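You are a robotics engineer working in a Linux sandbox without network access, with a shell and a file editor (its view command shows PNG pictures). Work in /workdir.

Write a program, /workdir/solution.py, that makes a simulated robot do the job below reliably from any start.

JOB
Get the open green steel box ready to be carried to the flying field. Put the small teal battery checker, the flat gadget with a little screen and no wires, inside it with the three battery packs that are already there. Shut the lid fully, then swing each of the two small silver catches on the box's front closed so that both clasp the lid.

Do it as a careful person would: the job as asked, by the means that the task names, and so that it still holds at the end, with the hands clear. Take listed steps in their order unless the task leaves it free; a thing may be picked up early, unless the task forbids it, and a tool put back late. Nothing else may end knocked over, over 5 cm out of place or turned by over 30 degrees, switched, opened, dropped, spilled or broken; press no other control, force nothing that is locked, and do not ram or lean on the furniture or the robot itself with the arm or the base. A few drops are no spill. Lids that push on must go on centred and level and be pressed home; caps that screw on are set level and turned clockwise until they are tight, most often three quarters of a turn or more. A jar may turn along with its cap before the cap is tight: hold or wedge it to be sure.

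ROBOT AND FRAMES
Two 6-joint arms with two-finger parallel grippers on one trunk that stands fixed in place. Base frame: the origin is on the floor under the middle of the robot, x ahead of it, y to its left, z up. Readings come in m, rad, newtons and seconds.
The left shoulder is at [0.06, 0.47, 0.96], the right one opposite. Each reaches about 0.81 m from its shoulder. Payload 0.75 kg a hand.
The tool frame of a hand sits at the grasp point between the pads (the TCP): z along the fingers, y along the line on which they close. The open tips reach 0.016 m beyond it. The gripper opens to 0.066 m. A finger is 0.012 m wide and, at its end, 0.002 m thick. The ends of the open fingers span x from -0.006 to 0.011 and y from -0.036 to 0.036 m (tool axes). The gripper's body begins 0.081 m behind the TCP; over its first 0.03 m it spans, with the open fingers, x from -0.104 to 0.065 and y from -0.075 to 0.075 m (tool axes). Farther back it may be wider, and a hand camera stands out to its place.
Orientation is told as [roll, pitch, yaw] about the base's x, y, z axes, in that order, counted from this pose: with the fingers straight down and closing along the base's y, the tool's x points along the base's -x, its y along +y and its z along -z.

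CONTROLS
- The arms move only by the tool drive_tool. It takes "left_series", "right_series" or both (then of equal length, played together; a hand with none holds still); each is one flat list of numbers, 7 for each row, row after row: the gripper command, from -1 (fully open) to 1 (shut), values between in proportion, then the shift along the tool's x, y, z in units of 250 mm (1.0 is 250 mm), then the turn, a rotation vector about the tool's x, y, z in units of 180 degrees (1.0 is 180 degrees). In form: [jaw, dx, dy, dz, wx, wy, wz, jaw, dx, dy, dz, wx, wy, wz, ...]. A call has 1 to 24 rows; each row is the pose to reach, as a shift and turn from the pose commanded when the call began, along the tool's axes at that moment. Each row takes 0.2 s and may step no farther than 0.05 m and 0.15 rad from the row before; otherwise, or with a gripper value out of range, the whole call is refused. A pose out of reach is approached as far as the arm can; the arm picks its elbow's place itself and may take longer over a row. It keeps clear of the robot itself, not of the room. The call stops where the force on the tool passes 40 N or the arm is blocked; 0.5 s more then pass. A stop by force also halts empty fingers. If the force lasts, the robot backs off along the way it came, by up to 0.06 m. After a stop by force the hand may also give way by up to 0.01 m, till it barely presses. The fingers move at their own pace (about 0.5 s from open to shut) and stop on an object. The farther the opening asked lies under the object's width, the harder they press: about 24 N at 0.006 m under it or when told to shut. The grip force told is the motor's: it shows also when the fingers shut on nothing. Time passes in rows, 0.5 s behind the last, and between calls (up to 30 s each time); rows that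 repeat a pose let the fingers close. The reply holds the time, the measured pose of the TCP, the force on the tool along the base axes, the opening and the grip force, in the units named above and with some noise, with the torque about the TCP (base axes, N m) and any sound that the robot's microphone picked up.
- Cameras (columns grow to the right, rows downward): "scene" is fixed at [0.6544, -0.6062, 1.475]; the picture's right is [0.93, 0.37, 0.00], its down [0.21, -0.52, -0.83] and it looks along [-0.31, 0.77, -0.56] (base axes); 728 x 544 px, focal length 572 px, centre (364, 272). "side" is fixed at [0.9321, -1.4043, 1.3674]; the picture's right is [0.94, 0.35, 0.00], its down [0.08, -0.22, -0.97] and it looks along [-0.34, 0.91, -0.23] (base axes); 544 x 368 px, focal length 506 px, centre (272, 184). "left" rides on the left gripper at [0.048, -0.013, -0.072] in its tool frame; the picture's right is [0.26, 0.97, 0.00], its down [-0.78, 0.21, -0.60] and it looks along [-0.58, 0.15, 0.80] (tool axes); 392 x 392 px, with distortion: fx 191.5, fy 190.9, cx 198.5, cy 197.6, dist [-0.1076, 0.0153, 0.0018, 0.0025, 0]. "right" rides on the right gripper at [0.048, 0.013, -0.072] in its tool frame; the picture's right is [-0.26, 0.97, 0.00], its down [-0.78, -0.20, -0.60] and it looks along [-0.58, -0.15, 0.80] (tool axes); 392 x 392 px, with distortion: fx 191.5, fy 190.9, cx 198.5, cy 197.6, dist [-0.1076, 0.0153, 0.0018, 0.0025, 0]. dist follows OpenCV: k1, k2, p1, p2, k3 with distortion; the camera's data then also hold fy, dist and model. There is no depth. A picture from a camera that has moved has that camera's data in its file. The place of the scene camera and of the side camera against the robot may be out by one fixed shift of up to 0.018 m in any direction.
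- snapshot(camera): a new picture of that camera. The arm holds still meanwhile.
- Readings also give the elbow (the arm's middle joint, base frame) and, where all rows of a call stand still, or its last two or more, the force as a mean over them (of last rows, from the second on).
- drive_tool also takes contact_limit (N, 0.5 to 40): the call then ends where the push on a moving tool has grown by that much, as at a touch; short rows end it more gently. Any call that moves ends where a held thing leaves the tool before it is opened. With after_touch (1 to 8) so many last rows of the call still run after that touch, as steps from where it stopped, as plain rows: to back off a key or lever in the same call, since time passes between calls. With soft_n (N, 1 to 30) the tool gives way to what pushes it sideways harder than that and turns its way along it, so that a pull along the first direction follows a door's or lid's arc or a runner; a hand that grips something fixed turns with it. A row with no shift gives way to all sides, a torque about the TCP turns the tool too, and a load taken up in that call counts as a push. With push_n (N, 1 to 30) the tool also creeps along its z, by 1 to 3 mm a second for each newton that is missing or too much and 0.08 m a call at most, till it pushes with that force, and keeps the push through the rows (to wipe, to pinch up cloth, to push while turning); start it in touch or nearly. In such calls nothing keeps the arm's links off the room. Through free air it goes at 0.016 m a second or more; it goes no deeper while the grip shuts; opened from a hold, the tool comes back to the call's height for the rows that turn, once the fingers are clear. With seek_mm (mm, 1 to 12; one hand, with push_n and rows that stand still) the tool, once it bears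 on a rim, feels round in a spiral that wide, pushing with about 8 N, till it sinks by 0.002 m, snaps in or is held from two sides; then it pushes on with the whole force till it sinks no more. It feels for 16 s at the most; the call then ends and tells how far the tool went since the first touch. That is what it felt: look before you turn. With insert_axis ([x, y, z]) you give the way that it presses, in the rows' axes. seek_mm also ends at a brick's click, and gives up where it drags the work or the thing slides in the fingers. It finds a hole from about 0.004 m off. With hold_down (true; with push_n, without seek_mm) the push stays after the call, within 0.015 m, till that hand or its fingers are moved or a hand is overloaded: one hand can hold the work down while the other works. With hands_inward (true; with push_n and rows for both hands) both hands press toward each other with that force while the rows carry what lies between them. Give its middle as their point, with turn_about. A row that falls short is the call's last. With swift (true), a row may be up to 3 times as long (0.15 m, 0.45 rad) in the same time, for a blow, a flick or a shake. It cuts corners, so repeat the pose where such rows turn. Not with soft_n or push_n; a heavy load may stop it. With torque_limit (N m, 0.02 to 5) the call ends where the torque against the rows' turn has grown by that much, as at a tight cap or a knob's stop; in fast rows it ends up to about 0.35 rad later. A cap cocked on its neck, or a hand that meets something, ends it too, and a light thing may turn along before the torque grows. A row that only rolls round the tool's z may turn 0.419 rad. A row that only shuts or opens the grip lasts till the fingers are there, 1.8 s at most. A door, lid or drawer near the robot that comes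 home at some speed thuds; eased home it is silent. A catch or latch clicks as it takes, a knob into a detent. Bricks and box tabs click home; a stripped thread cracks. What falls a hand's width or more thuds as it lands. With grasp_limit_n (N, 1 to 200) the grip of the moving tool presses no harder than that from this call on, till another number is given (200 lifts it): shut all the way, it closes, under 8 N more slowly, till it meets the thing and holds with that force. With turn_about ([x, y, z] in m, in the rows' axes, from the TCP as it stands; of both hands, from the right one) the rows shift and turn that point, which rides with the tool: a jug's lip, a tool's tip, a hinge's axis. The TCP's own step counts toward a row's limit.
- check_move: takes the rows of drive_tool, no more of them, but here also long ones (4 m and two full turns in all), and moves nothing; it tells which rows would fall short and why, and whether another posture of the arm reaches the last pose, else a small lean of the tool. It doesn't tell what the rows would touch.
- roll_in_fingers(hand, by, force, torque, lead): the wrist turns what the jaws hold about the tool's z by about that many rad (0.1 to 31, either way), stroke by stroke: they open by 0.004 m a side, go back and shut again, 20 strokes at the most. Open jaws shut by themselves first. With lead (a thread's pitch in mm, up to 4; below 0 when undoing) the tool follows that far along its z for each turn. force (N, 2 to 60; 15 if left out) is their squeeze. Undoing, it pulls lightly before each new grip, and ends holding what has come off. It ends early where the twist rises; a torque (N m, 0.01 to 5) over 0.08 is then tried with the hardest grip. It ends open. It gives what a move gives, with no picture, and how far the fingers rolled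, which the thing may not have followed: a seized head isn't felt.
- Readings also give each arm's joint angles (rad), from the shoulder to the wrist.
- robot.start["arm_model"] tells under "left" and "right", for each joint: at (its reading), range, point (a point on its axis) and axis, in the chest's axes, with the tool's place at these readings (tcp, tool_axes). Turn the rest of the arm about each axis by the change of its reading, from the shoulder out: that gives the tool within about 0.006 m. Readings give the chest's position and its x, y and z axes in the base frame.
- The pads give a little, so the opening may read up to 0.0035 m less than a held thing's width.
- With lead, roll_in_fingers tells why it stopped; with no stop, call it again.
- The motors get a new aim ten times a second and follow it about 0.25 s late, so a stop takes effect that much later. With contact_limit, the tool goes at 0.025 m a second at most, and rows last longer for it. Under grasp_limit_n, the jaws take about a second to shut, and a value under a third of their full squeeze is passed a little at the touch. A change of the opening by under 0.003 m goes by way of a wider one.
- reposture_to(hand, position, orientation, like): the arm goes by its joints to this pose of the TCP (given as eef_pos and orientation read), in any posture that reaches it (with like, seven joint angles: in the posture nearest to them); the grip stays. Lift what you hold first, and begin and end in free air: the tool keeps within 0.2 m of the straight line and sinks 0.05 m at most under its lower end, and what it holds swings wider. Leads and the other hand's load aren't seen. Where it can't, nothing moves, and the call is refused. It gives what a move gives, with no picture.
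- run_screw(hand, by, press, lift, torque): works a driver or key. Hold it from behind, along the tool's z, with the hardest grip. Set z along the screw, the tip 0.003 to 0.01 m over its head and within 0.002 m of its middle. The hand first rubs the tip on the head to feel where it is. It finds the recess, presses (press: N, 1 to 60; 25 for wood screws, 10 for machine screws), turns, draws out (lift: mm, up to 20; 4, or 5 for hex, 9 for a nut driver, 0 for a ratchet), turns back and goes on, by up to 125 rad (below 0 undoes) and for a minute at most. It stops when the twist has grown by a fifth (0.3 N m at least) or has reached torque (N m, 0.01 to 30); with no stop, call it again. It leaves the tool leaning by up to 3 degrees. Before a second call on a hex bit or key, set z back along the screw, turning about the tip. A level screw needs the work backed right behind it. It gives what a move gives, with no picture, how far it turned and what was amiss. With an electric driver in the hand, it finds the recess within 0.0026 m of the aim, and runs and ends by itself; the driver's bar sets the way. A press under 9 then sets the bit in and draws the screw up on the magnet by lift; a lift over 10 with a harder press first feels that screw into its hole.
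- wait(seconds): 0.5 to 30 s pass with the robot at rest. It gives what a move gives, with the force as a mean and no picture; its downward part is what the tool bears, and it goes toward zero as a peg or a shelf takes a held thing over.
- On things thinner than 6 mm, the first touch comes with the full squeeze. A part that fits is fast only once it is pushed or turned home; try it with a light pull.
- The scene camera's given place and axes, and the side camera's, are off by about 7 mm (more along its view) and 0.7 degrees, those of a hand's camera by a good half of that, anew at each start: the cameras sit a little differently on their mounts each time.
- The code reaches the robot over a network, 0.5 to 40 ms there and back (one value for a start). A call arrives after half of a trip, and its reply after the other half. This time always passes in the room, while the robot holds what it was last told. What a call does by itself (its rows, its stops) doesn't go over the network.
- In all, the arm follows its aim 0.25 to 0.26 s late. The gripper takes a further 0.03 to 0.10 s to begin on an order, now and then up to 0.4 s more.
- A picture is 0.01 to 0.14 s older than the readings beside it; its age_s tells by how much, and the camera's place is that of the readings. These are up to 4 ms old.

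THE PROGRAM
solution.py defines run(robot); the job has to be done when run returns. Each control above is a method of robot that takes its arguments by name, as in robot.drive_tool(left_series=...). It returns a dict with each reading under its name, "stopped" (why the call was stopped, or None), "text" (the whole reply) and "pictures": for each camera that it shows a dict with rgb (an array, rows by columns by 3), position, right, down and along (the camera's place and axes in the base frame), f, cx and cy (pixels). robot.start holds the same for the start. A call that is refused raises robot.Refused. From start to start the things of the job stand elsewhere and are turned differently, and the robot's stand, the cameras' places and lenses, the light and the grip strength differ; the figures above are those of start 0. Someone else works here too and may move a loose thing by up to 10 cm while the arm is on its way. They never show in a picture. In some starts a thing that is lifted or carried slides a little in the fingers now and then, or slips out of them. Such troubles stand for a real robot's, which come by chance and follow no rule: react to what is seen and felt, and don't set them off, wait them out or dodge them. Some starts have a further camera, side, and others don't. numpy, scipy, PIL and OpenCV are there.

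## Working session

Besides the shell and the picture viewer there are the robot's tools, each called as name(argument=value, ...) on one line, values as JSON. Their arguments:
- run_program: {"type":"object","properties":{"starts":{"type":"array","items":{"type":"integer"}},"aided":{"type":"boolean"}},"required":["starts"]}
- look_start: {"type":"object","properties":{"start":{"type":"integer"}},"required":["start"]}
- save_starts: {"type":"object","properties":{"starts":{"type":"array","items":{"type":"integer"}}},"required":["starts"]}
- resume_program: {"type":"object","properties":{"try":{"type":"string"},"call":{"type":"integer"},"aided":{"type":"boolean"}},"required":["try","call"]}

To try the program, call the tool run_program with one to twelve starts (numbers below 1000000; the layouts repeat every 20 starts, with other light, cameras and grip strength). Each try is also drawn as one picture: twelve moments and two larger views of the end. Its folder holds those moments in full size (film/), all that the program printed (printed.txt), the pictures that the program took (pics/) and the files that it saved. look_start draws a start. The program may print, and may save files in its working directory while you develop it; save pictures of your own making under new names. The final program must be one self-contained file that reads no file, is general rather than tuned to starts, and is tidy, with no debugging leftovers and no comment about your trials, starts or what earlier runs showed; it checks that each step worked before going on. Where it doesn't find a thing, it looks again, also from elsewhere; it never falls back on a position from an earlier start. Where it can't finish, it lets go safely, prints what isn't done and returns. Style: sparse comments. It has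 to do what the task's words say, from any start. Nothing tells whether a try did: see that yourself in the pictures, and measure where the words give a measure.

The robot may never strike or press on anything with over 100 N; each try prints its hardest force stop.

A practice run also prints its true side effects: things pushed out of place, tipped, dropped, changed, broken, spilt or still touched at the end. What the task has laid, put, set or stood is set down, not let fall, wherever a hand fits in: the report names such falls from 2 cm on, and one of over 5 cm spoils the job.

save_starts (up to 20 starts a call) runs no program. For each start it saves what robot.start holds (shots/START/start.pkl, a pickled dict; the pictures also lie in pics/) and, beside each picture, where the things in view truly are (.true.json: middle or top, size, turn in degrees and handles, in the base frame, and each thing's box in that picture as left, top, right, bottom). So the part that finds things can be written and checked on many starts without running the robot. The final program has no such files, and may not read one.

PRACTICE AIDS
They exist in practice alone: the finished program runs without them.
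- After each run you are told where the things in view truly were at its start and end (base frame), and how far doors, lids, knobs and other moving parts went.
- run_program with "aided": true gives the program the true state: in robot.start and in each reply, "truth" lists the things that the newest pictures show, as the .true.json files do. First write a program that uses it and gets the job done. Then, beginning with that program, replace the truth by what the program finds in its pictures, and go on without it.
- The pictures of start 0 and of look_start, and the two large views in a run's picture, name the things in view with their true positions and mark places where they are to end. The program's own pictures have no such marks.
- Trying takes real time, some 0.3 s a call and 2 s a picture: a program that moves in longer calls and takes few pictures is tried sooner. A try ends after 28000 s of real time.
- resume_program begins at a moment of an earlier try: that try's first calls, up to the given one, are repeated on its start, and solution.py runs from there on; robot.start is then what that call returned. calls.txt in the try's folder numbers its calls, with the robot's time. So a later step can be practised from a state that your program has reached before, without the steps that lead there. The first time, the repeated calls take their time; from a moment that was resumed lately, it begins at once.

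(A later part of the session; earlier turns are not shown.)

```bash
cd /workdir; cat src/g_job.py
```

```text
# --------------------------------------------------------------------- job

def spreads(*values):
    """A covariance of turns about x, y, z and shifts along them."""
    return np.diag(values)**2


def apart(A, B):
    """How far two poses lie apart, a turn counted at the checker's end."""
    d = twist(inverse(A) @ B)
    return np.linalg.norm(d[3:]) + CHECKER[0] * np.linalg.norm(d[:3])


def planned(plan, trouble):
    if not plan:
        raise Trouble(trouble)
    return plan


class Job:
    def __init__(self, robot):
        self.robot, self.belief = robot, Belief()
        self.room = Room(self.belief)
        self.arms = [Arm(robot, hand, self.room) for hand in HANDS]
        pictures = robot.start["pictures"]
        self.views = [arm.place_view(View(pictures[arm.hand])) for arm in self.arms]
        self.views += [View(picture) for name, picture in pictures.items() if name not in HANDS]
        self.surveyed, self.busy = [], None
        self.checker = self.checker_view = None

    def fixed_views(self):
        names = [name for name in self.robot.start["pictures"] if name not in HANDS]
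        return [View(self.robot.snapshot(camera=name)["pictures"][name]) for name in names]

    # The box

    def box_fits(self, view):
        shape, prior = box_shape(self.room.lid), spreads(0.02, 0.02, 0.1, 0.03, 0.03, 0.02)
        return [Fit(view, shape, inverse(view.pose) @ B, prior) for B in spot_box(view, self.room.lid)]

    def spot(self, views):
        """Set the box where these pictures show it, if any does."""
        found = []
        for view in views:
            fit = max(self.box_fits(view), key=lambda fit: fit.count, default=None)
            if fit and fit.share > 0.55 and fit.count > 120:
                found.append((fit.count, view.pose @ fit.M))
        if found:
            best = max(found, key=lambda item: item[0])[1]
            x, y, _ = np.mean([B[:3, 3] for _, B in found if apart(B, best) < 0.07], axis=0)
            self.belief.put_box(flat_pose(x, y, self.belief.box()[2, 3], heading(best[:3, 0])))
            self.belief.loosen_box(0.02, 0.02)
        return bool(found)

    def find_box(self, views=()):
        """Find the box in the given pictures, else in new ones, with the hands raised and turned step by step."""
        for waist in (0, 0.5, 1.0):
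            if self.spot(views):
                return
            for arm in self.arms:
                arm.travel(REST - np.eye(6)[0] * waist * np.sign(arm.shoulder[1]))
            views = [arm.look() for arm in self.arms] + self.fixed_views()
        if not self.spot(views):
            raise Trouble("the box is nowhere to be seen")

    def box_fit(self, view, lid):
        loose = spreads(0.08, 0.08, 0.08, 0.03, 0.03, 0.03)
        return Fit(view, box_shape(lid), inverse(view.pose) @ self.belief.box(), loose, 0.1)

    def see_box(self, arm, view):
        """Tell whether a hand's picture shows the box, and learn from it if it shows enough."""
        fit = self.box_fit(view, self.room.lid)
        if fit.share < 0.65:
            fit = max([fit] + self.box_fits(view), key=lambda fit: fit.count)
        note('box', arm, fit)
        if fit.share < 0.5:
            return False

        def miss(x):
            return twist(inverse(fit.M) @ inverse(arm.camera(x)) @ self.belief.box(x))

        noise = fit.cov + spreads(0.005, 0.005, 0.005, 0.001, 0.001, 0.001)
        surprise = self.belief.surprise(miss, noise)
        note('miss', miss(self.belief.x), self.belief.surprise(miss, noise))
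        if fit.count < 140 or fit.share < 0.6:
            return surprise < 10
        if surprise > 6:
            self.belief.loosen_box(0.1, 0.3)
        self.belief.update(miss, noise)
        view.pose, view.box = arm.camera(), fit.M
        return True

    def look_at_box(self, arm, way, target=(0, -0.06, 0.08), reach=0.26):
        B = self.belief.box()
        view = arm.face(carry(B, target), B[:3, :3] @ way, reach)
        return view if view and self.see_box(arm, view) else None

    def survey(self, arm):
        """Learn an arm's errors from three views of the box."""
        arm.other.park()
        self.busy = arm
        if arm in self.surveyed:
            return
        side = np.sign(-carry(inverse(self.belief.box()), arm.shoulder)[0])
        views = [self.look_at_box(arm, way) for way in ((0.3 * side, 0.5, -1), (0, 1, -1), (0.7 * side, 0.7, -1))]
        if not any(views):
            self.find_box()
            raise Trouble(f"the {arm.hand} hand does not see the box")
        self.views += [view for view in views if view]
        self.surveyed.append(arm)

    # The checker

    def hints(self):
        """Places where the pictures not yet searched seem to show the checker, likeliest first."""
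        views, self.views, guesses, places = self.views, [], [], []
        for view in views:
            for match, C in spot_checkers(view, self.belief.box()[2, 3]):
                if match > 0.3 and min(np.linalg.norm(C[:3, 3] - arm.shoulder) for arm in self.arms) < 0.95:
                    guesses.append([*C[:3, 3], match**4 * unit(view.pose[:3, 3] - C[:3, 3])[2]**2])
        guesses = np.array(guesses)
        while len(guesses):
            near = cdist(guesses[:, :3], guesses[:, :3]) < 0.07
            group = near[(near @ guesses[:, 3]).argmax()]
            places.append(np.average(guesses[group, :3], axis=0, weights=guesses[group, 3]))
            guesses = guesses[~group]
        return places

    def likely_places(self):
        """Where to look for the checker: where it was, where pictures hint at it, then all round the box."""
        if self.checker is not None:
            self.views = []
            yield self.checker
        yield from map(pose, self.hints()[:2])
        self.park()
        self.views += self.fixed_views()
        yield from map(pose, self.hints()[:3])
        for x, y in ((0.3, 0), (0.05, 0), (0.45, -0.1), (0.3, 0.15), (0.1, -0.2), (-0.25, -0.1)):
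            yield self.belief.box() @ pose((x, y, CHECKER[2]))
            yield from map(pose, self.hints()[:1])

    def lying_checker(self, view, near, within):
        """The checker's pose where a hand's picture shows it lying near a pose, or None."""
        guesses = [C for match, C in spot_checkers(view, near[2, 3] - CHECKER[2])
                   if match > 0.5 and np.linalg.norm(C[:3, 3] - near[:3, 3]) < within]
        prior, best = spreads(0.03, 0.03, 0.3, 0.02, 0.02, 0.004), None
        for C, span in [(C, 0) for C in guesses] + [(near, 0.06)]:
            fit = Fit(view, checker_shape(), inverse(view.pose) @ C, prior, span, (6, 4, 3, 3, 2.5, 2.5))
            note('lying', view, fit)
            if fit.share > 0.68 and fit.count > (best.count if best else 24):
                best = fit
        if best:
            C = view.pose @ best.M
            yaw = heading(near[:3, 0]) + wrap(2 * (heading(C[:3, 0]) - heading(near[:3, 0]))) / 2
            return flat_pose(*C[:3, 3], yaw)

    def in_box(self, C):
        return (np.abs(carry(inverse(self.belief.box()), C[:3, 3]))[:2] < BOX[:2]).all()

    def find_checker(self):
        for near in self.likely_places():
            place = near[:3, 3]
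            arm = min(self.arms, key=lambda arm: np.linalg.norm(place - arm.shoulder) + 0.05 * (arm is not self.busy))
            self.survey(arm)
            slant = 0.15 if self.in_box(near) else 0.5
            view = arm.face(place, slant * unit((place - arm.shoulder) * [1, 1, 0]) - Z, 0.22)
            if view:
                self.views.append(view)
                found = self.lying_checker(view, near, 0.25)
                if found is not None:
                    self.checker, self.checker_view = found, view
                    return arm
        self.checker = None
        raise Trouble("the checker is nowhere to be seen")

    def held_checker(self, arm, view, holder):
        """The checker's pose in a holder's fingers, as a hand's picture shows it, or None."""
        hand = inverse(view.pose) @ holder.tool()
        view.hidden = np.maximum(view.hidden, finger_mask(view, hand, holder.width))
        prior = spreads(0.05, 0.2, 0.2, 0.008, 0.003, 0.005) if arm is holder else spreads(*[0.06] * 3, *[0.008] * 3)
        fit = Fit(view, checker_shape(), hand @ holder.held, prior, 0.08)
        note('held', view, fit, hand @ holder.held)
        if fit.share > 0.5 and fit.count > 20:
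            return view.pose @ fit.M

    def gauge_grip(self, arm):
        view = arm.look()
        C = self.held_checker(arm, view, arm)
        if C is not None:
            arm.hold(C)
        return view

    def still_there(self, arm):
        """Look at the checker from close by, and tell whether it has stayed where it was."""
        before, seen = self.checker, self.lying_checker(arm.look(), self.checker, 0.05)
        if seen is not None:
            self.checker = seen
        return seen is not None and apart(seen, before) < 0.02

    def drag(self, arm):
        plan = plan_drag(arm, self.checker, self.checker_view)
        if not plan:
            raise Trouble("the checker cannot be gripped where it lies")
        poses = inverse(self.checker) @ np.array(plan[2][1])
        note('nudge', plan[0], poses[1][:3], poses[2][:3, 3] * 1000)
        arm.opening = FULL_OPEN
        arm.travel(plan[1][0])
        if self.still_there(arm):
            arm.grip(0.004)
            _, first, last, _ = self.checker @ poses
            press = -0.008 * Z
            arm.move(shifted(first, 0.012 * Z))
            arm.follow(line(arm.tool(), shifted(first, press), 0.005)
                       + line(shifted(first, press), shifted(last, press), 0.008), touch=True)
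            note('at', arm, last)
            arm.look()
            arm.move(shifted(arm.tool(), 0.05 * Z))
            arm.grip(FULL_OPEN)

    def pick(self, arm):
        costs = {each: place_costs(each) for each in self.arms}
        if not plan_pick(arm, self.checker, costs[arm]) and arm.other not in self.surveyed:
            self.survey(arm.other)
            arm.other.park()
        plan = plan_pick(arm, self.checker, onward_costs(arm, costs))
        note('pick', plan)
        if not plan:
            return self.drag(arm)
        grasp = plan[2][2]
        arm.opening = FULL_OPEN
        arm.travel(plan[1][0])
        for height in (0.012, 0):
            if not self.still_there(arm):
                raise Trouble("the checker is not where it was")
            arm.move(shifted(self.checker @ grasp, Z * height))
        note('at', arm, self.checker @ grasp)
        arm.grip(0)
        note('gripped', arm)
        if not arm.gripping:
            raise Trouble("the fingers missed the checker")
        arm.hold(self.checker)
        arm.move(shifted(arm.tool(), Z * 0.05))
        self.gauge_grip(arm)

    def hand_over(self, giver):
        taker = giver.other
        plan = plan_handover(giver, {taker: place_costs(taker)})
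        if not plan:
            raise Trouble("the hands cannot meet")
        _, _, giver_path, grasp = plan[2]
        note('handover', plan)
        giver.travel(giver_path[0])
        self.gauge_grip(giver)
        taker.opening = FULL_OPEN
        taker.travel(plan[1][0])
        for back in (0.025, 0):
            C = self.held_checker(taker, taker.look(), giver)
            if C is None:
                raise Trouble("the taking hand does not see the checker")
            taker.move(backed(C @ grasp, back))
            note('at', taker, backed(C @ grasp, back))
        taker.grip(0)
        note('gripped', taker)
        if not taker.gripping:
            raise Trouble("the taking hand missed the checker")
        taker.hold(C)
        giver.held = None
        giver.grip(FULL_OPEN)
        giver.move(backed(giver.tool(), 0.06))
        giver.park()
        self.gauge_grip(taker)

    def lay(self, arm, planner):
        arm.travel(planned(planner(), "the checker cannot be laid down")[1][0])
        if not self.see_box(arm, self.gauge_grip(arm)):
            self.look_at_box(arm, (0, 0.5, -1))
            arm.travel(planned(planner(), "the checker cannot be laid down")[1][0])
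        above, _, near, down = planned(planner(), "the checker has shifted in the fingers")[2][1]
        arm.move(above)
        arm.move(near)
        arm.move(shifted(down, -0.002 * Z), 0.006, touch=True)
        note('at', arm, down)
        if np.linalg.norm(arm.tool()[:3, 3] - down[:3, 3]) > 0.012:
            arm.move(above)
            raise Trouble("something is in the checker's way")
        C, arm.held = down @ arm.held, None
        self.checker = flat_pose(*C[:2, 3], self.belief.box()[2, 3] + CHECKER[2], heading(C[:3, 0]))
        arm.grip(FULL_OPEN)
        arm.move(above)

    def holder(self):
        return next((arm for arm in self.arms if arm.held is not None), None)

    def put_back(self):
        arm = self.holder()
        if arm:
            self.lay(arm, lambda: plan_put_back(arm, self.checker))

    def stow_checker(self):
        """Take the next steps with the checker; true once it is seen lying in the box."""
        if not self.holder():
            arm = self.find_checker()
            if self.in_box(self.checker):
                return True
            self.pick(arm)
        if self.holder() and not plan_place(self.holder(), self.holder().held):
            self.hand_over(self.holder())
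        arm = self.holder()
        if arm:
            self.lay(arm, lambda: plan_place(arm, arm.held))

    def park(self):
        for arm in self.arms:
            arm.park()

    # The lid and the catches

    def ready(self, planner, name):
        """The arm that does a planner's move best, with the other one out of its way."""
        self.park()
        plans = [(plan[0] + (arm not in self.surveyed), arm) for arm in self.arms for plan in [planner(arm)] if plan]
        arm = min(planned(plans, f"no hand reaches {name}"), key=lambda item: item[0])[1]
        self.survey(arm)
        return arm

    def see_lid(self, arm, way, target, reach):
        B = self.belief.box()
        view = planned(arm.face(carry(B, target), B[:3, :3] @ way, reach), "the lid cannot be seen")
        fits = {angle: self.box_fit(view, angle) for angle in (0, 0.07, 0.15, LID_OPEN)}
        self.room.lid = max(fits, key=lambda angle: fits[angle].count * fits[angle].share * (1.1 if angle == 0 else 1))
        note('lids', [int(f.share * f.count) for f in fits.values()])
        if not self.see_box(arm, view):
            self.room.lid = LID_OPEN
            raise Trouble("the lid cannot be made out")
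        return self.room.lid

    def shut_lid(self):
        """Lower the lid by its tab; true if it is then seen to be shut."""
        arm = self.ready(plan_lid, "the lid")
        if self.see_lid(arm, (0, 1, -0.7), (0, 0, 0.13), 0.26) == 0:
            return True
        _, path, (_, _, way) = planned(plan_lid(arm), "no hand reaches the lid")
        note('lid', arm, way)
        B = self.belief.box()
        arm.opening = fork_opening(way[0])
        arm.travel(path[0])
        arm.move(B @ fork_pose(self.room.lid, *way))
        angles = np.r_[np.arange(self.room.lid, 0.14, -0.07), np.arange(min(self.room.lid, 0.14), -0.04, -0.008)]
        arm.follow([B @ fork_pose(angle, *way) for angle in angles], touch=True)
        arm.opening = FULL_OPEN
        arm.move(backed(arm.tool(), 0.05))
        return self.see_lid(arm, (0, 1, -0.7), (0, -0.08, 0.08), 0.24) == 0

    def see_catch(self, arm, side):
        """A catch's angle, from the first of several viewpoints that shows it."""
        for way, reach in (((0, 1, -0.7), 0.21), ((0.4 * side, 1, -1), 0.24), ((-0.4 * side, 1, -1), 0.27)):
            view = self.look_at_box(arm, way, CATCH * [0.6 * side, 1, 1], reach)
            angle = view and catch_angle(view, inverse(view.pose) @ self.belief.box() if view.box is None else view.box, side)
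            note('angle', side, angle and np.degrees(angle))
            if angle is not None:
                return angle
        raise Trouble("the catch cannot be made out")

    def close_catch(self, side):
        """Swing a catch home by its thumb fin, each time a little farther; true once it is seen closed."""
        arm = self.ready(lambda arm: plan_catch(arm, side), "the catch")
        for beyond in np.radians([14, 24, 34]):
            if self.see_catch(arm, side) < CLASPED / 3:
                return True
            _, path, (_, _, way) = planned(plan_catch(arm, side), "no hand reaches the catch")
            note('catch', arm, way)
            B = self.belief.box()
            arm.opening = FULL_OPEN
            arm.travel(path[0])
            arm.move(B @ catch_push(side, 1.5, *way))
            arm.follow([B @ catch_push(side, angle, *way) for angle in np.linspace(1.4, -beyond, 12)], touch=True)
            note('at', arm, B @ catch_push(side, -beyond, *way))
            T = B @ shifted(catch_push(side, 0.1, *way), -0.012 * Y)
            arm.move(T, 0.006)
            arm.move(backed(T, 0.07))
        return self.see_catch(arm, side) < CLASPED

    def persist(self, step, times):
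        """Repeat a step until it reports success, recovering from what goes wrong in it."""
        failures = 0
        for _ in range(times):
            try:
                if failures:
                    for arm in self.arms:
                        arm.withdraw()
                if failures == 2:
                    self.put_back()
                if step():
                    return True
                failures = 0
            except Trouble as trouble:
                print(f"Trouble: {trouble}.")
                note('trouble', trouble)
                failures += 1
                if isinstance(trouble, Dropped):
                    self.checker = pose((*trouble.place[:2], self.belief.box()[2, 3] + CHECKER[2]))
        return False

    def leave(self):
        self.put_back()
        for arm in self.arms:
            arm.withdraw()
        self.park()
        return True


def run(robot):
    job = Job(robot)
    steps = [("finding the box", lambda: job.find_box(job.views) or True, 1),
             ("putting the checker into the box", job.stow_checker, 12),
             ("shutting the lid", job.shut_lid, 4),
             ("closing the left catch", lambda: job.close_catch(-1), 2),
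             ("closing the right catch", lambda: job.close_catch(1), 2)]
    while steps and job.persist(*steps[0][1:]):
        steps.pop(0)
    undone = [name for name, _, _ in steps] + ([] if job.persist(job.leave, 3) else ["taking the hands away"])
    print("Not done: " + "; ".join(undone) + "." if undone else "The checker is in the box; lid and catches are shut.")
```

```bash
cd /workdir; cat src/a_geom.py src/b_vision.py
```

```text
"""Put the battery checker into the steel box, shut the lid and close both catches."""
import itertools

import cv2
import numpy as np
from scipy.spatial.distance import cdist

X, Y, Z = np.eye(3)
HANDS = ("left", "right")
BENCH = 0.75  # usual bench height, the first guess for the searches


class Trouble(Exception):
    """A step that cannot be finished."""


class Dropped(Trouble):
    """The checker has left the fingers."""

    def __init__(self, place):
        super().__init__("the checker has left the fingers")
        self.place = place


# ---------------------------------------------------------------- geometry

def unit(v):
    return np.asarray(v, float) / np.linalg.norm(v)


def turn(w):
    return cv2.Rodrigues(np.asarray(w, float))[0]


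def turn_vector(R):
    w = np.array([R[2, 1] - R[1, 2], R[0, 2] - R[2, 0], R[1, 0] - R[0, 1]]) / 2
    s, c = np.linalg.norm(w), (np.trace(R) - 1) / 2
    if s < 1e-6:
        return w if c > 0 else cv2.Rodrigues(R)[0].ravel()
    return w * np.arctan2(s, c) / s


def pose(p=(0, 0, 0), R=np.eye(3)):
    T = np.eye(4)
    T[:3, :3], T[:3, 3] = R, p
    return T


def inverse(T):
    return pose(-T[:3, :3].T @ T[:3, 3], T[:3, :3].T)


def carry(T, points):
    return np.asarray(points, float) @ T[:3, :3].T + T[:3, 3]


def shifted(T, d):
    return pose(T[:3, 3] + d, T[:3, :3])


def twist_pose(x):
    return pose(x[3:], turn(x[:3]))


def twist(T):
    return np.r_[turn_vector(T[:3, :3]), T[:3, 3]]


def axes(z, x):
    z = unit(z)
    x = unit(np.asarray(x, float) - z * np.dot(x, z))
    return np.column_stack([x, np.cross(z, x), z])


def flat_pose(x, y, z, yaw):
    return pose((x, y, z), turn(Z * yaw))


def heading(v):
    return np.arctan2(v[1], v[0])


def wrap(a):
    return (a + np.pi) % (2 * np.pi) - np.pi


def line(A, B, step=0.03, angle=0.1):
    """Poses from A (left out) to B, evenly spaced."""
    d = twist(inverse(A) @ B)
    n = int(np.ceil(max(np.linalg.norm(d[3:]) / step, np.linalg.norm(d[:3]) / angle, 1)))
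    return [A @ twist_pose(d * (k + 1) / n) for k in range(n)]


def jacobian(f, n, h=1e-5):
    f0 = f(np.zeros(n))
    return np.stack([(f(e * h) - f0) / h for e in np.eye(n)], -1)


# -------------------------------------------------------------- kinematics

UPPER, FORE, HAND, CROOK = 0.3059, 0.3, 0.1997, 0.196
LOW = np.array([-2.9, -1.7, 0.42, -2.8, -1.7, -2.9])
HIGH = np.array([2.9, 1.2, 2.95, 2.8, 2.1, 2.9])


class Chain:
    """One arm: waist, shoulder, elbow and a roll-pitch-roll wrist."""

    def __init__(self, start, hand):
        model = start["arm_model"][hand]
        self.hand = hand
        self.shoulder = np.add(start["chest position"], model["point"][1])
        s = np.sign(model["axis"][0][2])
        self.signs = np.array([s, 1, 1, s, 1, s])

    def joints(self, reply):
        return np.delete(reply[self.hand + "_joint angles"], 2) * self.signs

    def reading(self, reply):
        roll, pitch, yaw = reply[self.hand + "_orientation"]
        R = turn(Z * yaw) @ turn(Y * pitch) @ turn(X * roll) @ np.diag([-1.0, 1, -1])
        return pose(reply[self.hand + "_eef_pos"], R)

    def elbow(self, q):
        lean = q[1] + CROOK
        return self.shoulder + turn(Z * q[0]) @ [np.sin(lean), 0, np.cos(lean)] * UPPER

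    def forward(self, q):
        F = turn(Z * q[0]) @ turn(Y * (q[1] + q[2]))
        R = F @ turn(Z * q[3]) @ turn(Y * q[4]) @ turn(Z * q[5])
        return pose(self.elbow(q) + F[:, 2] * FORE + R[:, 2] * HAND, R)

    def solve(self, T, near=None):
        """Joint angles for a tool pose, or None beyond reach."""
        w = T[:3, 3] - T[:3, 2] * HAND - self.shoulder
        d = np.linalg.norm(w)
        if not 0.1 < d < UPPER + FORE:
            return None
        waist = heading(w)
        lift = np.arccos(w[2] / d) - np.arccos((UPPER**2 + d * d - FORE**2) / (2 * UPPER * d)) - CROOK
        bend = np.pi + CROOK - np.arccos((UPPER**2 + FORE**2 - d * d) / (2 * UPPER * FORE))
        M = (turn(Z * waist) @ turn(Y * (lift + bend))).T @ T[:3, :3]
        both = [np.array([waist, lift, bend, np.arctan2(s * M[1, 2], s * M[0, 2]),
                          s * np.arccos(np.clip(M[2, 2], -1, 1)), np.arctan2(s * M[2, 1], -s * M[2, 0])])
                for s in (1, -1)]
        return both[0] if near is None else min(both, key=lambda q: np.abs(wrap(q - near)).sum())

    @staticmethod
    def load(q):
        """Gravity's moment on shoulder and elbow, about 1 at full stretch."""
        out = q[1] + q[2]
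        hand = HAND * (np.sin(out) * np.cos(q[4]) + np.cos(out) * np.cos(q[3]) * np.sin(q[4]))
        outer = 1.5 * FORE * np.sin(out) + 0.5 * hand
        return np.array([0, 2.2 * UPPER * np.sin(q[1] + CROOK) + outer, outer, 0, 0, 0])


# ------------------------------------------------------------------ vision

class View:
    """A picture with its camera."""

    def __init__(self, picture):
        self.rgb = np.asarray(picture["rgb"], np.float32)[:, :, :3]
        self.size = np.array(self.rgb.shape[1::-1])
        u, _, vt = np.linalg.svd(np.column_stack([picture["right"], picture["down"], picture["along"]]))
        self.pose = pose(picture["position"], u @ vt)
        self.f = np.array([picture["f"], picture.get("fy", picture["f"])])
        self.centre = np.array([picture["cx"], picture["cy"]]) - 0.5
        self.dist = np.asarray(picture.get("dist", np.zeros(5)), float)
        self.hidden = np.zeros(self.rgb.shape[:2], np.float32)
        self.box = None
        smooth = cv2.GaussianBlur(self.rgb, (0, 0), 0.8)
        self.tone = np.sqrt(smooth + 4)
        r, g, b = np.log(smooth + 6).transpose(2, 0, 1)
        self.green = np.clip((np.minimum(g - r, g - b) + 0.06) / 0.18, 0, 1)
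        self.teal = np.clip((np.minimum(g, b) - r - 0.08) / 0.3, 0, 1)
        self.surely_teal = (self.teal > 0.45) & (b - g < 0.42 * (g - r)) & (g - b < 0.06 * (g - r)) & (g > 3.5)

    def project(self, P):
        depth = np.maximum(P[..., 2], 1e-3)
        x, y = P[..., 0] / depth, P[..., 1] / depth
        k1, k2, p1, p2, k3 = self.dist
        r2 = np.minimum(x * x + y * y, 4)
        gain = 1 + r2 * (k1 + r2 * (k2 + r2 * k3))
        u = x * gain + 2 * p1 * x * y + p2 * (r2 + 2 * x * x)
        v = y * gain + 2 * p2 * x * y + p1 * (r2 + 2 * y * y)
        return np.stack([u, v], -1) * self.f + self.centre

    def on_plane(self, uv, height):
        """Where the rays of pixels meet a level plane."""
        K = np.array([[self.f[0], 0, self.centre[0]], [0, self.f[1], self.centre[1]], [0, 0, 1]])
        xy = cv2.undistortPoints(np.asarray(uv, float).reshape(-1, 1, 2), K, self.dist).reshape(-1, 2)
        rays = np.column_stack([xy, np.ones(len(xy))]) @ self.pose[:3, :3].T
        eye = self.pose[:3, 3]
        return eye + rays * ((height - eye[2]) / np.minimum(rays[:, 2], -1e-3))[:, None]

    def shows(self, uv, margin=3):
        inside = ((uv > margin) & (uv < self.size - 1 - margin)).all(-1)
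        return inside & (sample(self.hidden, uv) < 0.1)

    def off_bench(self, point):
        """Whether something else than the bench's warm brown shows at a point."""
        uv = self.project(carry(inverse(self.pose), [point]))
        red, green, blue = sample(self.tone, uv)[0]
        return bool(self.shows(uv)[0]) and (red < 1.04 * blue or red < 0.99 * green)


def sample(image, uv):
    flat = uv.reshape(-1, 2).astype(np.float32)
    grid = np.vstack([flat, np.zeros((1024 - len(flat) % 1024, 2), np.float32)]).reshape(-1, 1024, 2)
    out = cv2.remap(image, grid, None, cv2.INTER_LINEAR, borderMode=cv2.BORDER_REPLICATE)
    return out.reshape(-1, *image.shape[2:])[:len(flat)].reshape(uv.shape[:-1] + image.shape[2:])


def panel(low, high, T=np.eye(4)):
    """A rectangle between two corners that share one coordinate: a corner and two sides."""
    sides = np.diag(np.subtract(high, low))
    return np.vstack([carry(T, low), sides[sides.any(1)] @ T[:3, :3].T])


def faces(low, high, T=np.eye(4)):
    """A block's four walls, its bottom and its top."""
    (x0, y0, z0), (x1, y1, z1) = low, high
    return [panel(a, b, T) for a, b in ((low, (x1, y0, z1)), ((x0, y1, z0), high), (low, (x0, y1, z1)),
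                                        ((x1, y0, z0), high), (low, (x1, y1, z0)), ((x0, y0, z1), high))]


class Shape:
    """Rectangles, each in the thing's own colour (paint 1) or not (paint 0), padded by a rounding."""

    def __init__(self, colour, painted, bare, rounding=0.0):
        self.colour, self.rounding = colour, rounding
        self.panels = np.array(painted + bare)
        self.paint = np.r_[np.ones(len(painted)), np.zeros(len(bare) + 1)]

    def cast(self, eye, points):
        corner, rays = self.panels[:, 0], points - eye
        normal = np.cross(self.panels[:, 1], self.panels[:, 2])
        t = ((corner - eye) * normal).sum(1) / (rays @ normal.T + 1e-15)
        hit = t > 0
        for side in (self.panels[:, 1], self.panels[:, 2]):
            side = side / (side**2).sum(1)[:, None]
            along = ((eye - corner) * side).sum(1) + t * (rays @ side.T)
            hit &= (along >= 0) & (along <= 1)
        t = np.where(hit, t, np.inf)
        return np.where(hit.any(1), t.argmin(1), -1), t.min(1)

    def edges(self, view, M):
        """Visible edge points, their pixels and normals, and how the paint changes across them."""
        eye = inverse(M)[:3, 3]
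        sides = {tuple(np.round(2 * p + d, 4)): (p, d) for a, u, w in self.panels
                 for p, d in ((a, u), (a, w), (a + u, w), (a + w, u))}
        P, D = [], []
        for p, d in sides.values():
            n = int(np.clip(np.linalg.norm(d) * view.f[0] / np.linalg.norm(p + d / 2 - eye) / 3, 2, 70))
            P.append(p + d * ((np.arange(n) + 0.5) / n)[:, None])
            D.append(np.tile(unit(d), (n, 1)))
        P, D = np.vstack(P), np.vstack(D)
        far = np.linalg.norm(P - eye, axis=1)
        across = np.cross(P - eye, D)
        broadside = np.linalg.norm(across, axis=1) / far
        across *= (1.5 / view.f[0] / (broadside + 1e-9))[:, None]
        before, after = self.cast(eye, P - across)[0], self.cast(eye, P + across)[0]
        keep = ((1 - self.cast(eye, P)[1]) * far < 0.002) & (before != after) & (broadside > 0.15)
        change = self.paint[after] - self.paint[before]
        keep &= (carry(M, P)[:, 2] > 0.02) & ((change != 0) | (self.rounding == 0))
        P, D, across, change = P[keep], D[keep], across[keep], change[keep]
        P = P - across * (change * self.rounding / np.linalg.norm(across, axis=1))[:, None]
        uv = view.project(carry(M, P))
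        normal = (view.project(carry(M, P + D * 1e-3)) - uv)[:, ::-1] * [-1, 1]
        normal /= np.linalg.norm(normal, axis=1)[:, None] + 1e-12
        normal *= np.sign(((view.project(carry(M, P + across)) - uv) * normal).sum(1))[:, None]
        return P, uv, normal, change


def peak_offsets(response, offsets, reach):
    """For each row the offset and height of its peak, nearer ones preferred."""
    best = (response * np.exp(-0.5 * (offsets / reach)**2)).argmax(1)
    rows, k = np.arange(len(best)), np.clip(best, 1, len(offsets) - 2)
    a, b, c = response[rows, k - 1], response[rows, k], response[rows, k + 1]
    fine = np.clip(0.5 * (a - c) / np.minimum(a - 2 * b + c, -1e-6), -1, 1)
    return offsets[k] + fine * (offsets[1] - offsets[0]), b * (best == k)


def best_aim(view, shape, M, span):
    """The turn of the camera, within span, that lays the shape's outline best on its colour."""
    P, uv, normal, change = shape.edges(view, M)
    keep = (change != 0) & (np.abs(uv - view.size / 2) < view.size / 2 + 30).all(1)
    colour = cv2.GaussianBlur(getattr(view, shape.colour), (0, 0), 2)
    pan = np.linspace(-span, span, 2 * int(span * view.f[0] / 3.5) + 3)
    turns = np.array([turn(w) for w in itertools.product(pan, pan, np.linspace(-0.7, 0.7, 5) * span)])
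    uv = view.project(carry(M, P[keep]) @ turns.transpose(0, 2, 1))
    step = sample(colour, uv + 4 * normal[keep]) - sample(colour, uv - 4 * normal[keep])
    return pose(R=turns[(step * change[keep] * view.shows(uv)).sum(1).argmax()]) @ M


class Fit:
    """A shape laid on a picture's edges: its pose M in the camera, covariance and share of edges found."""

    def __init__(self, view, shape, M, prior, span=0.0, reaches=(10, 8, 6, 5, 4, 3, 3, 2.5, 2.5)):
        expected, weight = M, np.linalg.inv(prior)
        self.M, self.cov, self.share, self.count = M, prior, 0.0, 0
        if span:
            M = best_aim(view, shape, M, span)
        for reach in reaches:
            P, uv, normal, change = shape.edges(view, M)
            keep = view.shows(uv, 4) & ((change != 0) | (reach < 4))
            if keep.sum() < 12:
                return
            P, uv, normal, change = P[keep], uv[keep], normal[keep], change[keep]
            offsets = np.arange(-reach - 2, reach + 2.01, 0.5)
            probes = uv[:, None] + normal[:, None] * offsets[None, :, None]
            colour, tone = sample(getattr(view, shape.colour), probes), sample(view.tone, probes)
            step = np.maximum((colour[:, 8:] - colour[:, :-8]) * change[:, None], 0)
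            slope = np.linalg.norm(tone[:, 5:-3] - tone[:, 3:-5], axis=2)
            if reach >= 4:
                response = step * np.sqrt(np.minimum(slope, 1.5)) / 0.2
            else:
                response = slope * np.where(change[:, None] != 0, np.minimum(step * 3, 1), 0.6) / 0.12
            found, height = peak_offsets(response * view.shows(probes[:, 4:-4], 0), offsets[4:-4], reach)
            trust = np.clip(height - 0.5, 0, 1) * np.where(change != 0, 1, 0.4)
            target = uv + normal * found[:, None]

            def miss(x):
                return ((view.project(carry(M @ twist_pose(x), P)) - target) * normal).sum(1)

            for _ in range(3):
                r, J = miss(np.zeros(6)), jacobian(miss, 6)
                w = trust / (1 + (3 * r / reach)**2)**2 / (reach / 2)**2
                H = J.T @ (J * w[:, None]) + weight
                M = M @ twist_pose(-np.linalg.solve(H, J.T @ (w * r) + weight @ twist(inverse(expected) @ M)))
        self.pixels, self.good = uv, (np.abs(r) < 1.5) & (trust > 0.2)
        self.M, self.cov = M, np.linalg.inv(H)
        self.count = int((self.good & (change != 0)).sum())
        self.share = self.count / max((change != 0).sum(), 1)


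def climb(score, guess, steps):
    """The best score near a guess, and where it is."""
    guess = np.array(guess, float)
    best = score(guess)
    for size in (1, 0.5, 0.25, 0.125):
        for _ in range(12):
            near = [guess + s * size * e for e in np.diag(steps) for s in (1, -1)]
            scores = [score(n) for n in near]
            if max(scores) <= best:
                break
            best, guess = max(scores), near[int(np.argmax(scores))]
    return best, guess


def patches(mask, least):
    """Convex outlines of a mask's patches, largest first."""
    outlines = cv2.findContours(mask.astype(np.uint8), cv2.RETR_EXTERNAL, cv2.CHAIN_APPROX_SIMPLE)[0]
    outlines = sorted((c for c in outlines if cv2.contourArea(c) >= least), key=cv2.contourArea, reverse=True)
    return [cv2.convexHull(c)[:, 0].astype(np.float32) for c in outlines]


def middle(outline):
    m = cv2.moments(outline)
    return m["m10"] / m["m00"], m["m01"] / m["m00"]


def corners(low, high):
    return np.array(list(itertools.product(*zip(low, high))))
```

```bash
cd /workdir; cat src/c_things.py src/c_zhand.py src/d_est.py src/d_zroom.py
```

```text
# ------------------------------------------------------------------ things
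# Box frame: origin under its middle, x to the right along its front, y toward the hinge.
# Checker frame: origin in the middle of its body, x along its length, z through its screen.

BOX = np.array([0.15, 0.0903, 0.109])
HINGE = np.array([0, 0.092, 0.111])
LID_OPEN = np.radians(105)
TAB = np.array([0, -0.112, 0.112])
CATCH = np.array([0.0925, -0.097, 0.076])
CLASPED = np.radians(6.5)
CHECKER = np.array([0.033, 0.022, 0.0075])


def lid_pose(angle):
    return pose(HINGE, turn(-X * angle)) @ pose(-HINGE)


def catch_pose(side, angle):
    """A catch's frame: origin on its pivot, z along its hook. Side is -1 for the left one, else 1."""
    return pose(CATCH * [side, 1, 1], turn(Y * side * angle))


def box_shape(lid):
    x, y, z = BOX
    L = lid_pose(lid)
    painted = faces((-x, -y, 0), BOX)[:4] + faces((-0.151, -0.0912, 0.1103), (0.151, 0.0889, 0.116), L) + [
        panel((-x, -y, 0.003), (x, y, 0.003)), panel((-0.0353, -0.1113, 0.1135), (0.0353, -0.0912, 0.1135), L)]
    label = panel((-0.049, -y - 3e-4, 0.0384), (0.049, -y - 3e-4, 0.0745))
    return Shape("green", painted, [label])


def checker_shape(rounding=0.003):
    return Shape("teal", faces(rounding - CHECKER, CHECKER - rounding), [], rounding)


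def spot_box(view, lid):
    """Flat poses at which the box covers most green and least else in a view, best first."""
    mask = cv2.morphologyEx(np.uint8(view.green * (1 - view.hidden) > 0.7), cv2.MORPH_OPEN, np.ones((5, 5)))
    found = patches(cv2.morphologyEx(mask, cv2.MORPH_CLOSE, np.ones((11, 11))), 600)
    if not found:
        return []
    gain = cv2.resize((view.green - 0.35) * (1 - view.hidden), None, fx=0.25, fy=0.25, interpolation=cv2.INTER_AREA)
    parts = corners(BOX * [-1, -1, 0], BOX), carry(lid_pose(lid), corners(BOX * [-1, -1, 1], BOX))
    to_camera = inverse(view.pose)

    def score(g):
        cover = np.zeros(gain.shape, np.uint8)
        M = to_camera @ flat_pose(g[0], g[1], BENCH, g[2])
        for part in parts:
            uv = np.clip((view.project(carry(M, part)) + 0.5) / 4 - 0.5, -2000, 2000)
            cv2.fillConvexPoly(cover, cv2.convexHull((uv * 16).astype(np.int32)), 1, shift=4)
        return float(gain[cover > 0].sum())

    x, y, _ = view.on_plane(middle(found[0]), BENCH + 0.1)[0]
    near = np.linspace(-0.15, 0.15, 7)
    guesses = sorted(itertools.product(x + near, y + near, np.arange(18) * np.pi / 9), key=score)[-4:]
    results = sorted((climb(score, g, (0.025, 0.025, 0.17)) for g in guesses), key=lambda item: -item[0])
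    return [flat_pose(g[0], g[1], BENCH, g[2]) for _, g in results]


def spot_checkers(view, ground):
    """Teal patches as (how well the checker's outline matches, from 0 to 1; its flat pose), best first."""
    mask = cv2.morphologyEx(np.uint8(view.surely_teal & (view.hidden < 0.5)), cv2.MORPH_CLOSE, np.ones((5, 5)))
    to_camera, body, height = inverse(view.pose), corners(0.001 - CHECKER, CHECKER - 0.001), ground + CHECKER[2]
    results = []
    for outline in patches(mask, 30)[:12]:
        x, y, _ = view.on_plane(middle(outline), height)[0]
        if np.hypot(x, y) > 1.3:
            continue

        def overlap(g):
            uv = view.project(carry(to_camera @ flat_pose(g[0], g[1], height, g[2]), body))
            model = cv2.convexHull(uv.astype(np.float32))
            both = cv2.intersectConvexConvex(outline, model)[0]
            return both / (cv2.contourArea(outline) + cv2.contourArea(model) - both)

        guess = max(((x, y, yaw) for yaw in np.arange(8) * np.pi / 8), key=overlap)
        match, g = climb(overlap, guess, (0.004, 0.004, 0.2))
        results.append((match, flat_pose(g[0], g[1], height, g[2])))
    return sorted(results, key=lambda item: -item[0])


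def catch_angle(view, M, side):
    """The angle at which a catch's bare metal shows on the box at M in the camera's frame, or None."""
    points = np.mgrid[-0.0145:0.02:0.002, 0:1, -0.035:0.054:0.002].reshape(3, -1).T
    gap = distance([block((-0.007, -1, -0.028), (0.012, 1, 0.009)), block((0.005, -1, 0), (0.012, 1, 0.046)),
                    block((-0.008, -1, 0.04), (0.012, 1, 0.046))], points)
    metal, paint = gap < 0, (gap > 0.002) & (gap < 0.007)
    best, found, near = 0.35, None, np.linspace(-0.0036, 0.0036, 7)
    for angle, across, up in itertools.product(np.radians(np.r_[-6:12, 12:70:3]), near, near):
        uv = view.project(carry(M @ shifted(catch_pose(side, angle), (across, 0, up)), points * [side, 1, 1]))
        green = sample(view.green, uv)
        contrast = green[paint].mean() - green[metal].mean()
        if contrast > best and view.shows(uv[metal]).mean() > 0.85:
            best, found = contrast, angle
    return found


# ---------------------------------------------------------------- the hand

FULL_OPEN = 0.066
# Cross-sections of a finger in the tool frame: z, x from and to, y from and to (outward from its pad).
FINGER = np.array([[0.0165, -0.002, 0.0082, 0, 0.0004], [-0.033, -0.021, 0.0165, 0.0056, 0.0278],
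                   [-0.042, -0.0245, 0.024, 0.007, 0.028], [-0.051, -0.028, 0.025, 0.0076, 0.028],
                   [-0.08, -0.022, 0.02, 0.0076, 0.03]])
FINGERTIP = np.array([0.003, 0, 0.0165])


def fingers(width, count=13, back=-0.08):
    """Corners of cross-sections from the tip back, by finger, section and corner."""
    z = np.linspace(FINGER[0, 0], back, count)
    x0, x1, y0, y1 = (np.interp(-z, -FINGER[:, 0], column) for column in FINGER.T[1:])
    one = np.array([[x, y + width / 2, z] for x in (x0, x1) for y in (y0, y1)]).transpose(2, 0, 1)
    return np.array([one, one * [1, -1, 1]])


def finger_mask(view, M, width):
    """The pixels that a hand at M in the camera's frame covers."""
    mask = np.zeros(view.hidden.shape, np.uint8)
    for finger in view.project(carry(M, fingers(width))):
        for k in range(len(finger) - 1):
            cv2.fillConvexPoly(mask, cv2.convexHull(finger[k:k + 2].reshape(-1, 2).astype(np.int32)), 1)
    return cv2.dilate(mask, np.ones((5, 5))).astype(np.float32)


def finger_shift(views, M, width):
    """How far the fingers' outline in a hand's pictures lies from where M puts it, in the tool frame."""
    sections = fingers(width, 25, -0.02)
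    ends = np.linspace(sections[:, 0, 0], sections[:, 0, 3], 6, axis=1)
    edges = [*sections[:, :, 0], *sections[:, :, 3], *ends]
    points = np.vstack(edges)
    along = np.vstack([np.gradient(views[0].project(carry(M, edge)), axis=0) for edge in edges])
    across = 0.8 * along[:, ::-1] * [-1, 1] / np.linalg.norm(along, axis=1)[:, None]
    shift = np.zeros(3)
    for reach, count in ((0.012, 25), (0.0015, 13)):
        trials = shift + np.array(list(itertools.product(np.linspace(-reach, reach, count), repeat=3)))
        uv = views[0].project(carry(M, points + trials[:, None]))
        contrast = sum(np.linalg.norm(sample(v.tone, uv + across) - sample(v.tone, uv - across), axis=-1)**0.5
                       for v in views)
        shift = trials[contrast.sum(1).argmax()]
    return shift


def rim(low, high, T=np.eye(4)):
    """Points along the edges of a block."""
    ticks = [np.linspace(a, b, int((b - a) / 0.014) + 2) for a, b in zip(low, high)]
    points = np.array(list(itertools.product(*ticks)))
    return carry(T, points[(np.isclose(points, low) | np.isclose(points, high)).sum(1) >= 2])


GRIPPER = np.vstack([rim((-0.032, -0.075, -0.115), (0.022, 0.075, -0.078)),
                     rim((-0.036, -0.025, -0.2), (0.028, 0.025, -0.125)),
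                     rim((0.046, -0.021, -0.092), (0.065, 0.021, -0.073)),
                     rim((-0.023, -0.022, -0.016), (0.023, 0.022, 0.016), pose((-0.081, 0, -0.116), turn(Y * 0.43)))])


# ------------------------------------------------------------- calibration

class Belief:
    """A Kalman filter over each arm's joint offsets, droop and camera mount, and the box's pose."""

    ARM_SPREAD = np.array([25, 15, 20, 50, 25, 45, 8, 8, 7, 7, 7, 4, 4, 4]) * 1e-3
    BOX_AT = slice(28, 32)

    def __init__(self):
        self.x = np.r_[np.zeros(28), 1.2, 0, BENCH, -np.pi / 2]  # the box is out of reach until it is seen
        self.P = np.diag(np.r_[self.ARM_SPREAD, self.ARM_SPREAD, 0.03, 0.03, 0.008, 0.03]**2)

    def part(self, hand, x):
        return (self.x if x is None else x)[14 * HANDS.index(hand):][:14]

    def offsets(self, hand, q, x=None):
        part = self.part(hand, x)
        return part[:6] + Chain.load(q) * np.r_[0, part[6:8], 0, 0, 0]

    def mount(self, hand, x=None):
        return twist_pose(self.part(hand, x)[8:])

    def box(self, x=None):
        return flat_pose(*(self.x if x is None else x)[self.BOX_AT])

    def put_box(self, T):
        self.x[self.BOX_AT] = *T[:3, 3], heading(T[:3, 0])

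    def loosen_box(self, shift, angle):
        self.P[self.BOX_AT, self.BOX_AT] += np.diag([shift, shift, 0, angle])**2

    def loosen_arm(self, hand, angle):
        joints = self.part(hand, np.arange(len(self.x)))[:6]
        self.P[joints, joints] += angle**2

    def spread(self, miss):
        H = jacobian(lambda d: miss(self.x + d), len(self.x))
        return H, H @ self.P @ H.T

    def surprise(self, miss, noise):
        r = miss(self.x)
        return float(np.sqrt(r @ np.linalg.solve(self.spread(miss)[1] + noise, r)))

    def update(self, miss, noise):
        """Learn from a measurement; miss(x) is how far the state x is from explaining it."""
        before = self.x.copy()
        for _ in range(2):
            H, S = self.spread(miss)
            gain = self.P @ H.T @ np.linalg.inv(S + noise)
            self.x = before - gain @ (miss(self.x) + H @ (before - self.x))
        self.P -= gain @ H @ self.P
        self.P = (self.P + self.P.T) / 2


# --------------------------------------------------------------- obstacles

def block(low, high, T=np.eye(4)):
    return T @ pose(np.add(low, high) / 2), np.subtract(high, low) / 2


def distance(blocks, points):
    """Each point's distance to the nearest block, below zero inside one."""
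    frames, halves = (np.array(part) for part in zip(*blocks))
    d = np.abs((points - frames[:, None, :3, 3]) @ frames[:, :3, :3]) - halves[:, None]
    return (np.linalg.norm(np.maximum(d, 0), axis=2) + np.minimum(d.max(2), 0)).min(0)


class Room:
    """What the arms have to keep clear of."""

    def __init__(self, belief):
        self.belief, self.lid, self.arms = belief, LID_OPEN, []

    def blocks(self, lid=None):
        B, (x, y, z) = self.belief.box(), BOX + 0.001
        L = B @ lid_pose(self.lid if lid is None else lid)
        stand = pose(np.mean([arm.shoulder for arm in self.arms], axis=0))
        return [block((-2, -2, -1), (2, 2, 0), B), block((-2, 0.3, 0), (2, 2, 0.16), B),
                block((-x, -y - 0.008, 0), (x, 0.003 - y, z), B), block((-x, y - 0.003, 0), (x, y, z), B),
                block((-x, -y, 0), (0.003 - x, y, z), B), block((x - 0.003, -y, 0), (x, y, z), B),
                block((-0.125, -0.04, 0), (-0.025, y, 0.038), B), block((-0.025, -0.03, 0), (0.05, 0.08, 0.015), B),
                block((-0.1, -0.12, 0.045), (-0.055, -y, 0.085), B), block((0.055, -0.12, 0.045), (0.1, -y, 0.085), B),
                block((-x, -0.094, 0.108), (x, y, 0.116), L), block((-0.036, TAB[1], 0.11), (0.036, -y, 0.116), L),
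                block((-0.093, -0.104, 0.11), (0.093, -y, 0.116), L),
                block((-0.3, -0.61, -0.3), (0.13, 0.61, -0.125), stand),
                block((-0.26, -0.04, -0.2), (-0.16, 0.04, 0.8), stand)]

    def clearance(self, arm, q, touching=False, lid=None, other=None):
        """The least gap round an arm at q. When touching, its fingertips and their load don't count."""
        points, radii = arm.body(q, touching)
        gap = (distance(self.blocks(lid) + [block((-0.06, -0.06, -0.2), (0.06, 0.06, 0.03), pose(arm.shoulder))],
                        points) - radii).min()
        far, far_radii = other or arm.other.body()
        if np.linalg.norm(far[far_radii > 0, None] - points[radii > 0], axis=2).min() < 0.5:
            gap = min(gap, (cdist(points, far) - radii[:, None] - far_radii).min())
        return gap
```

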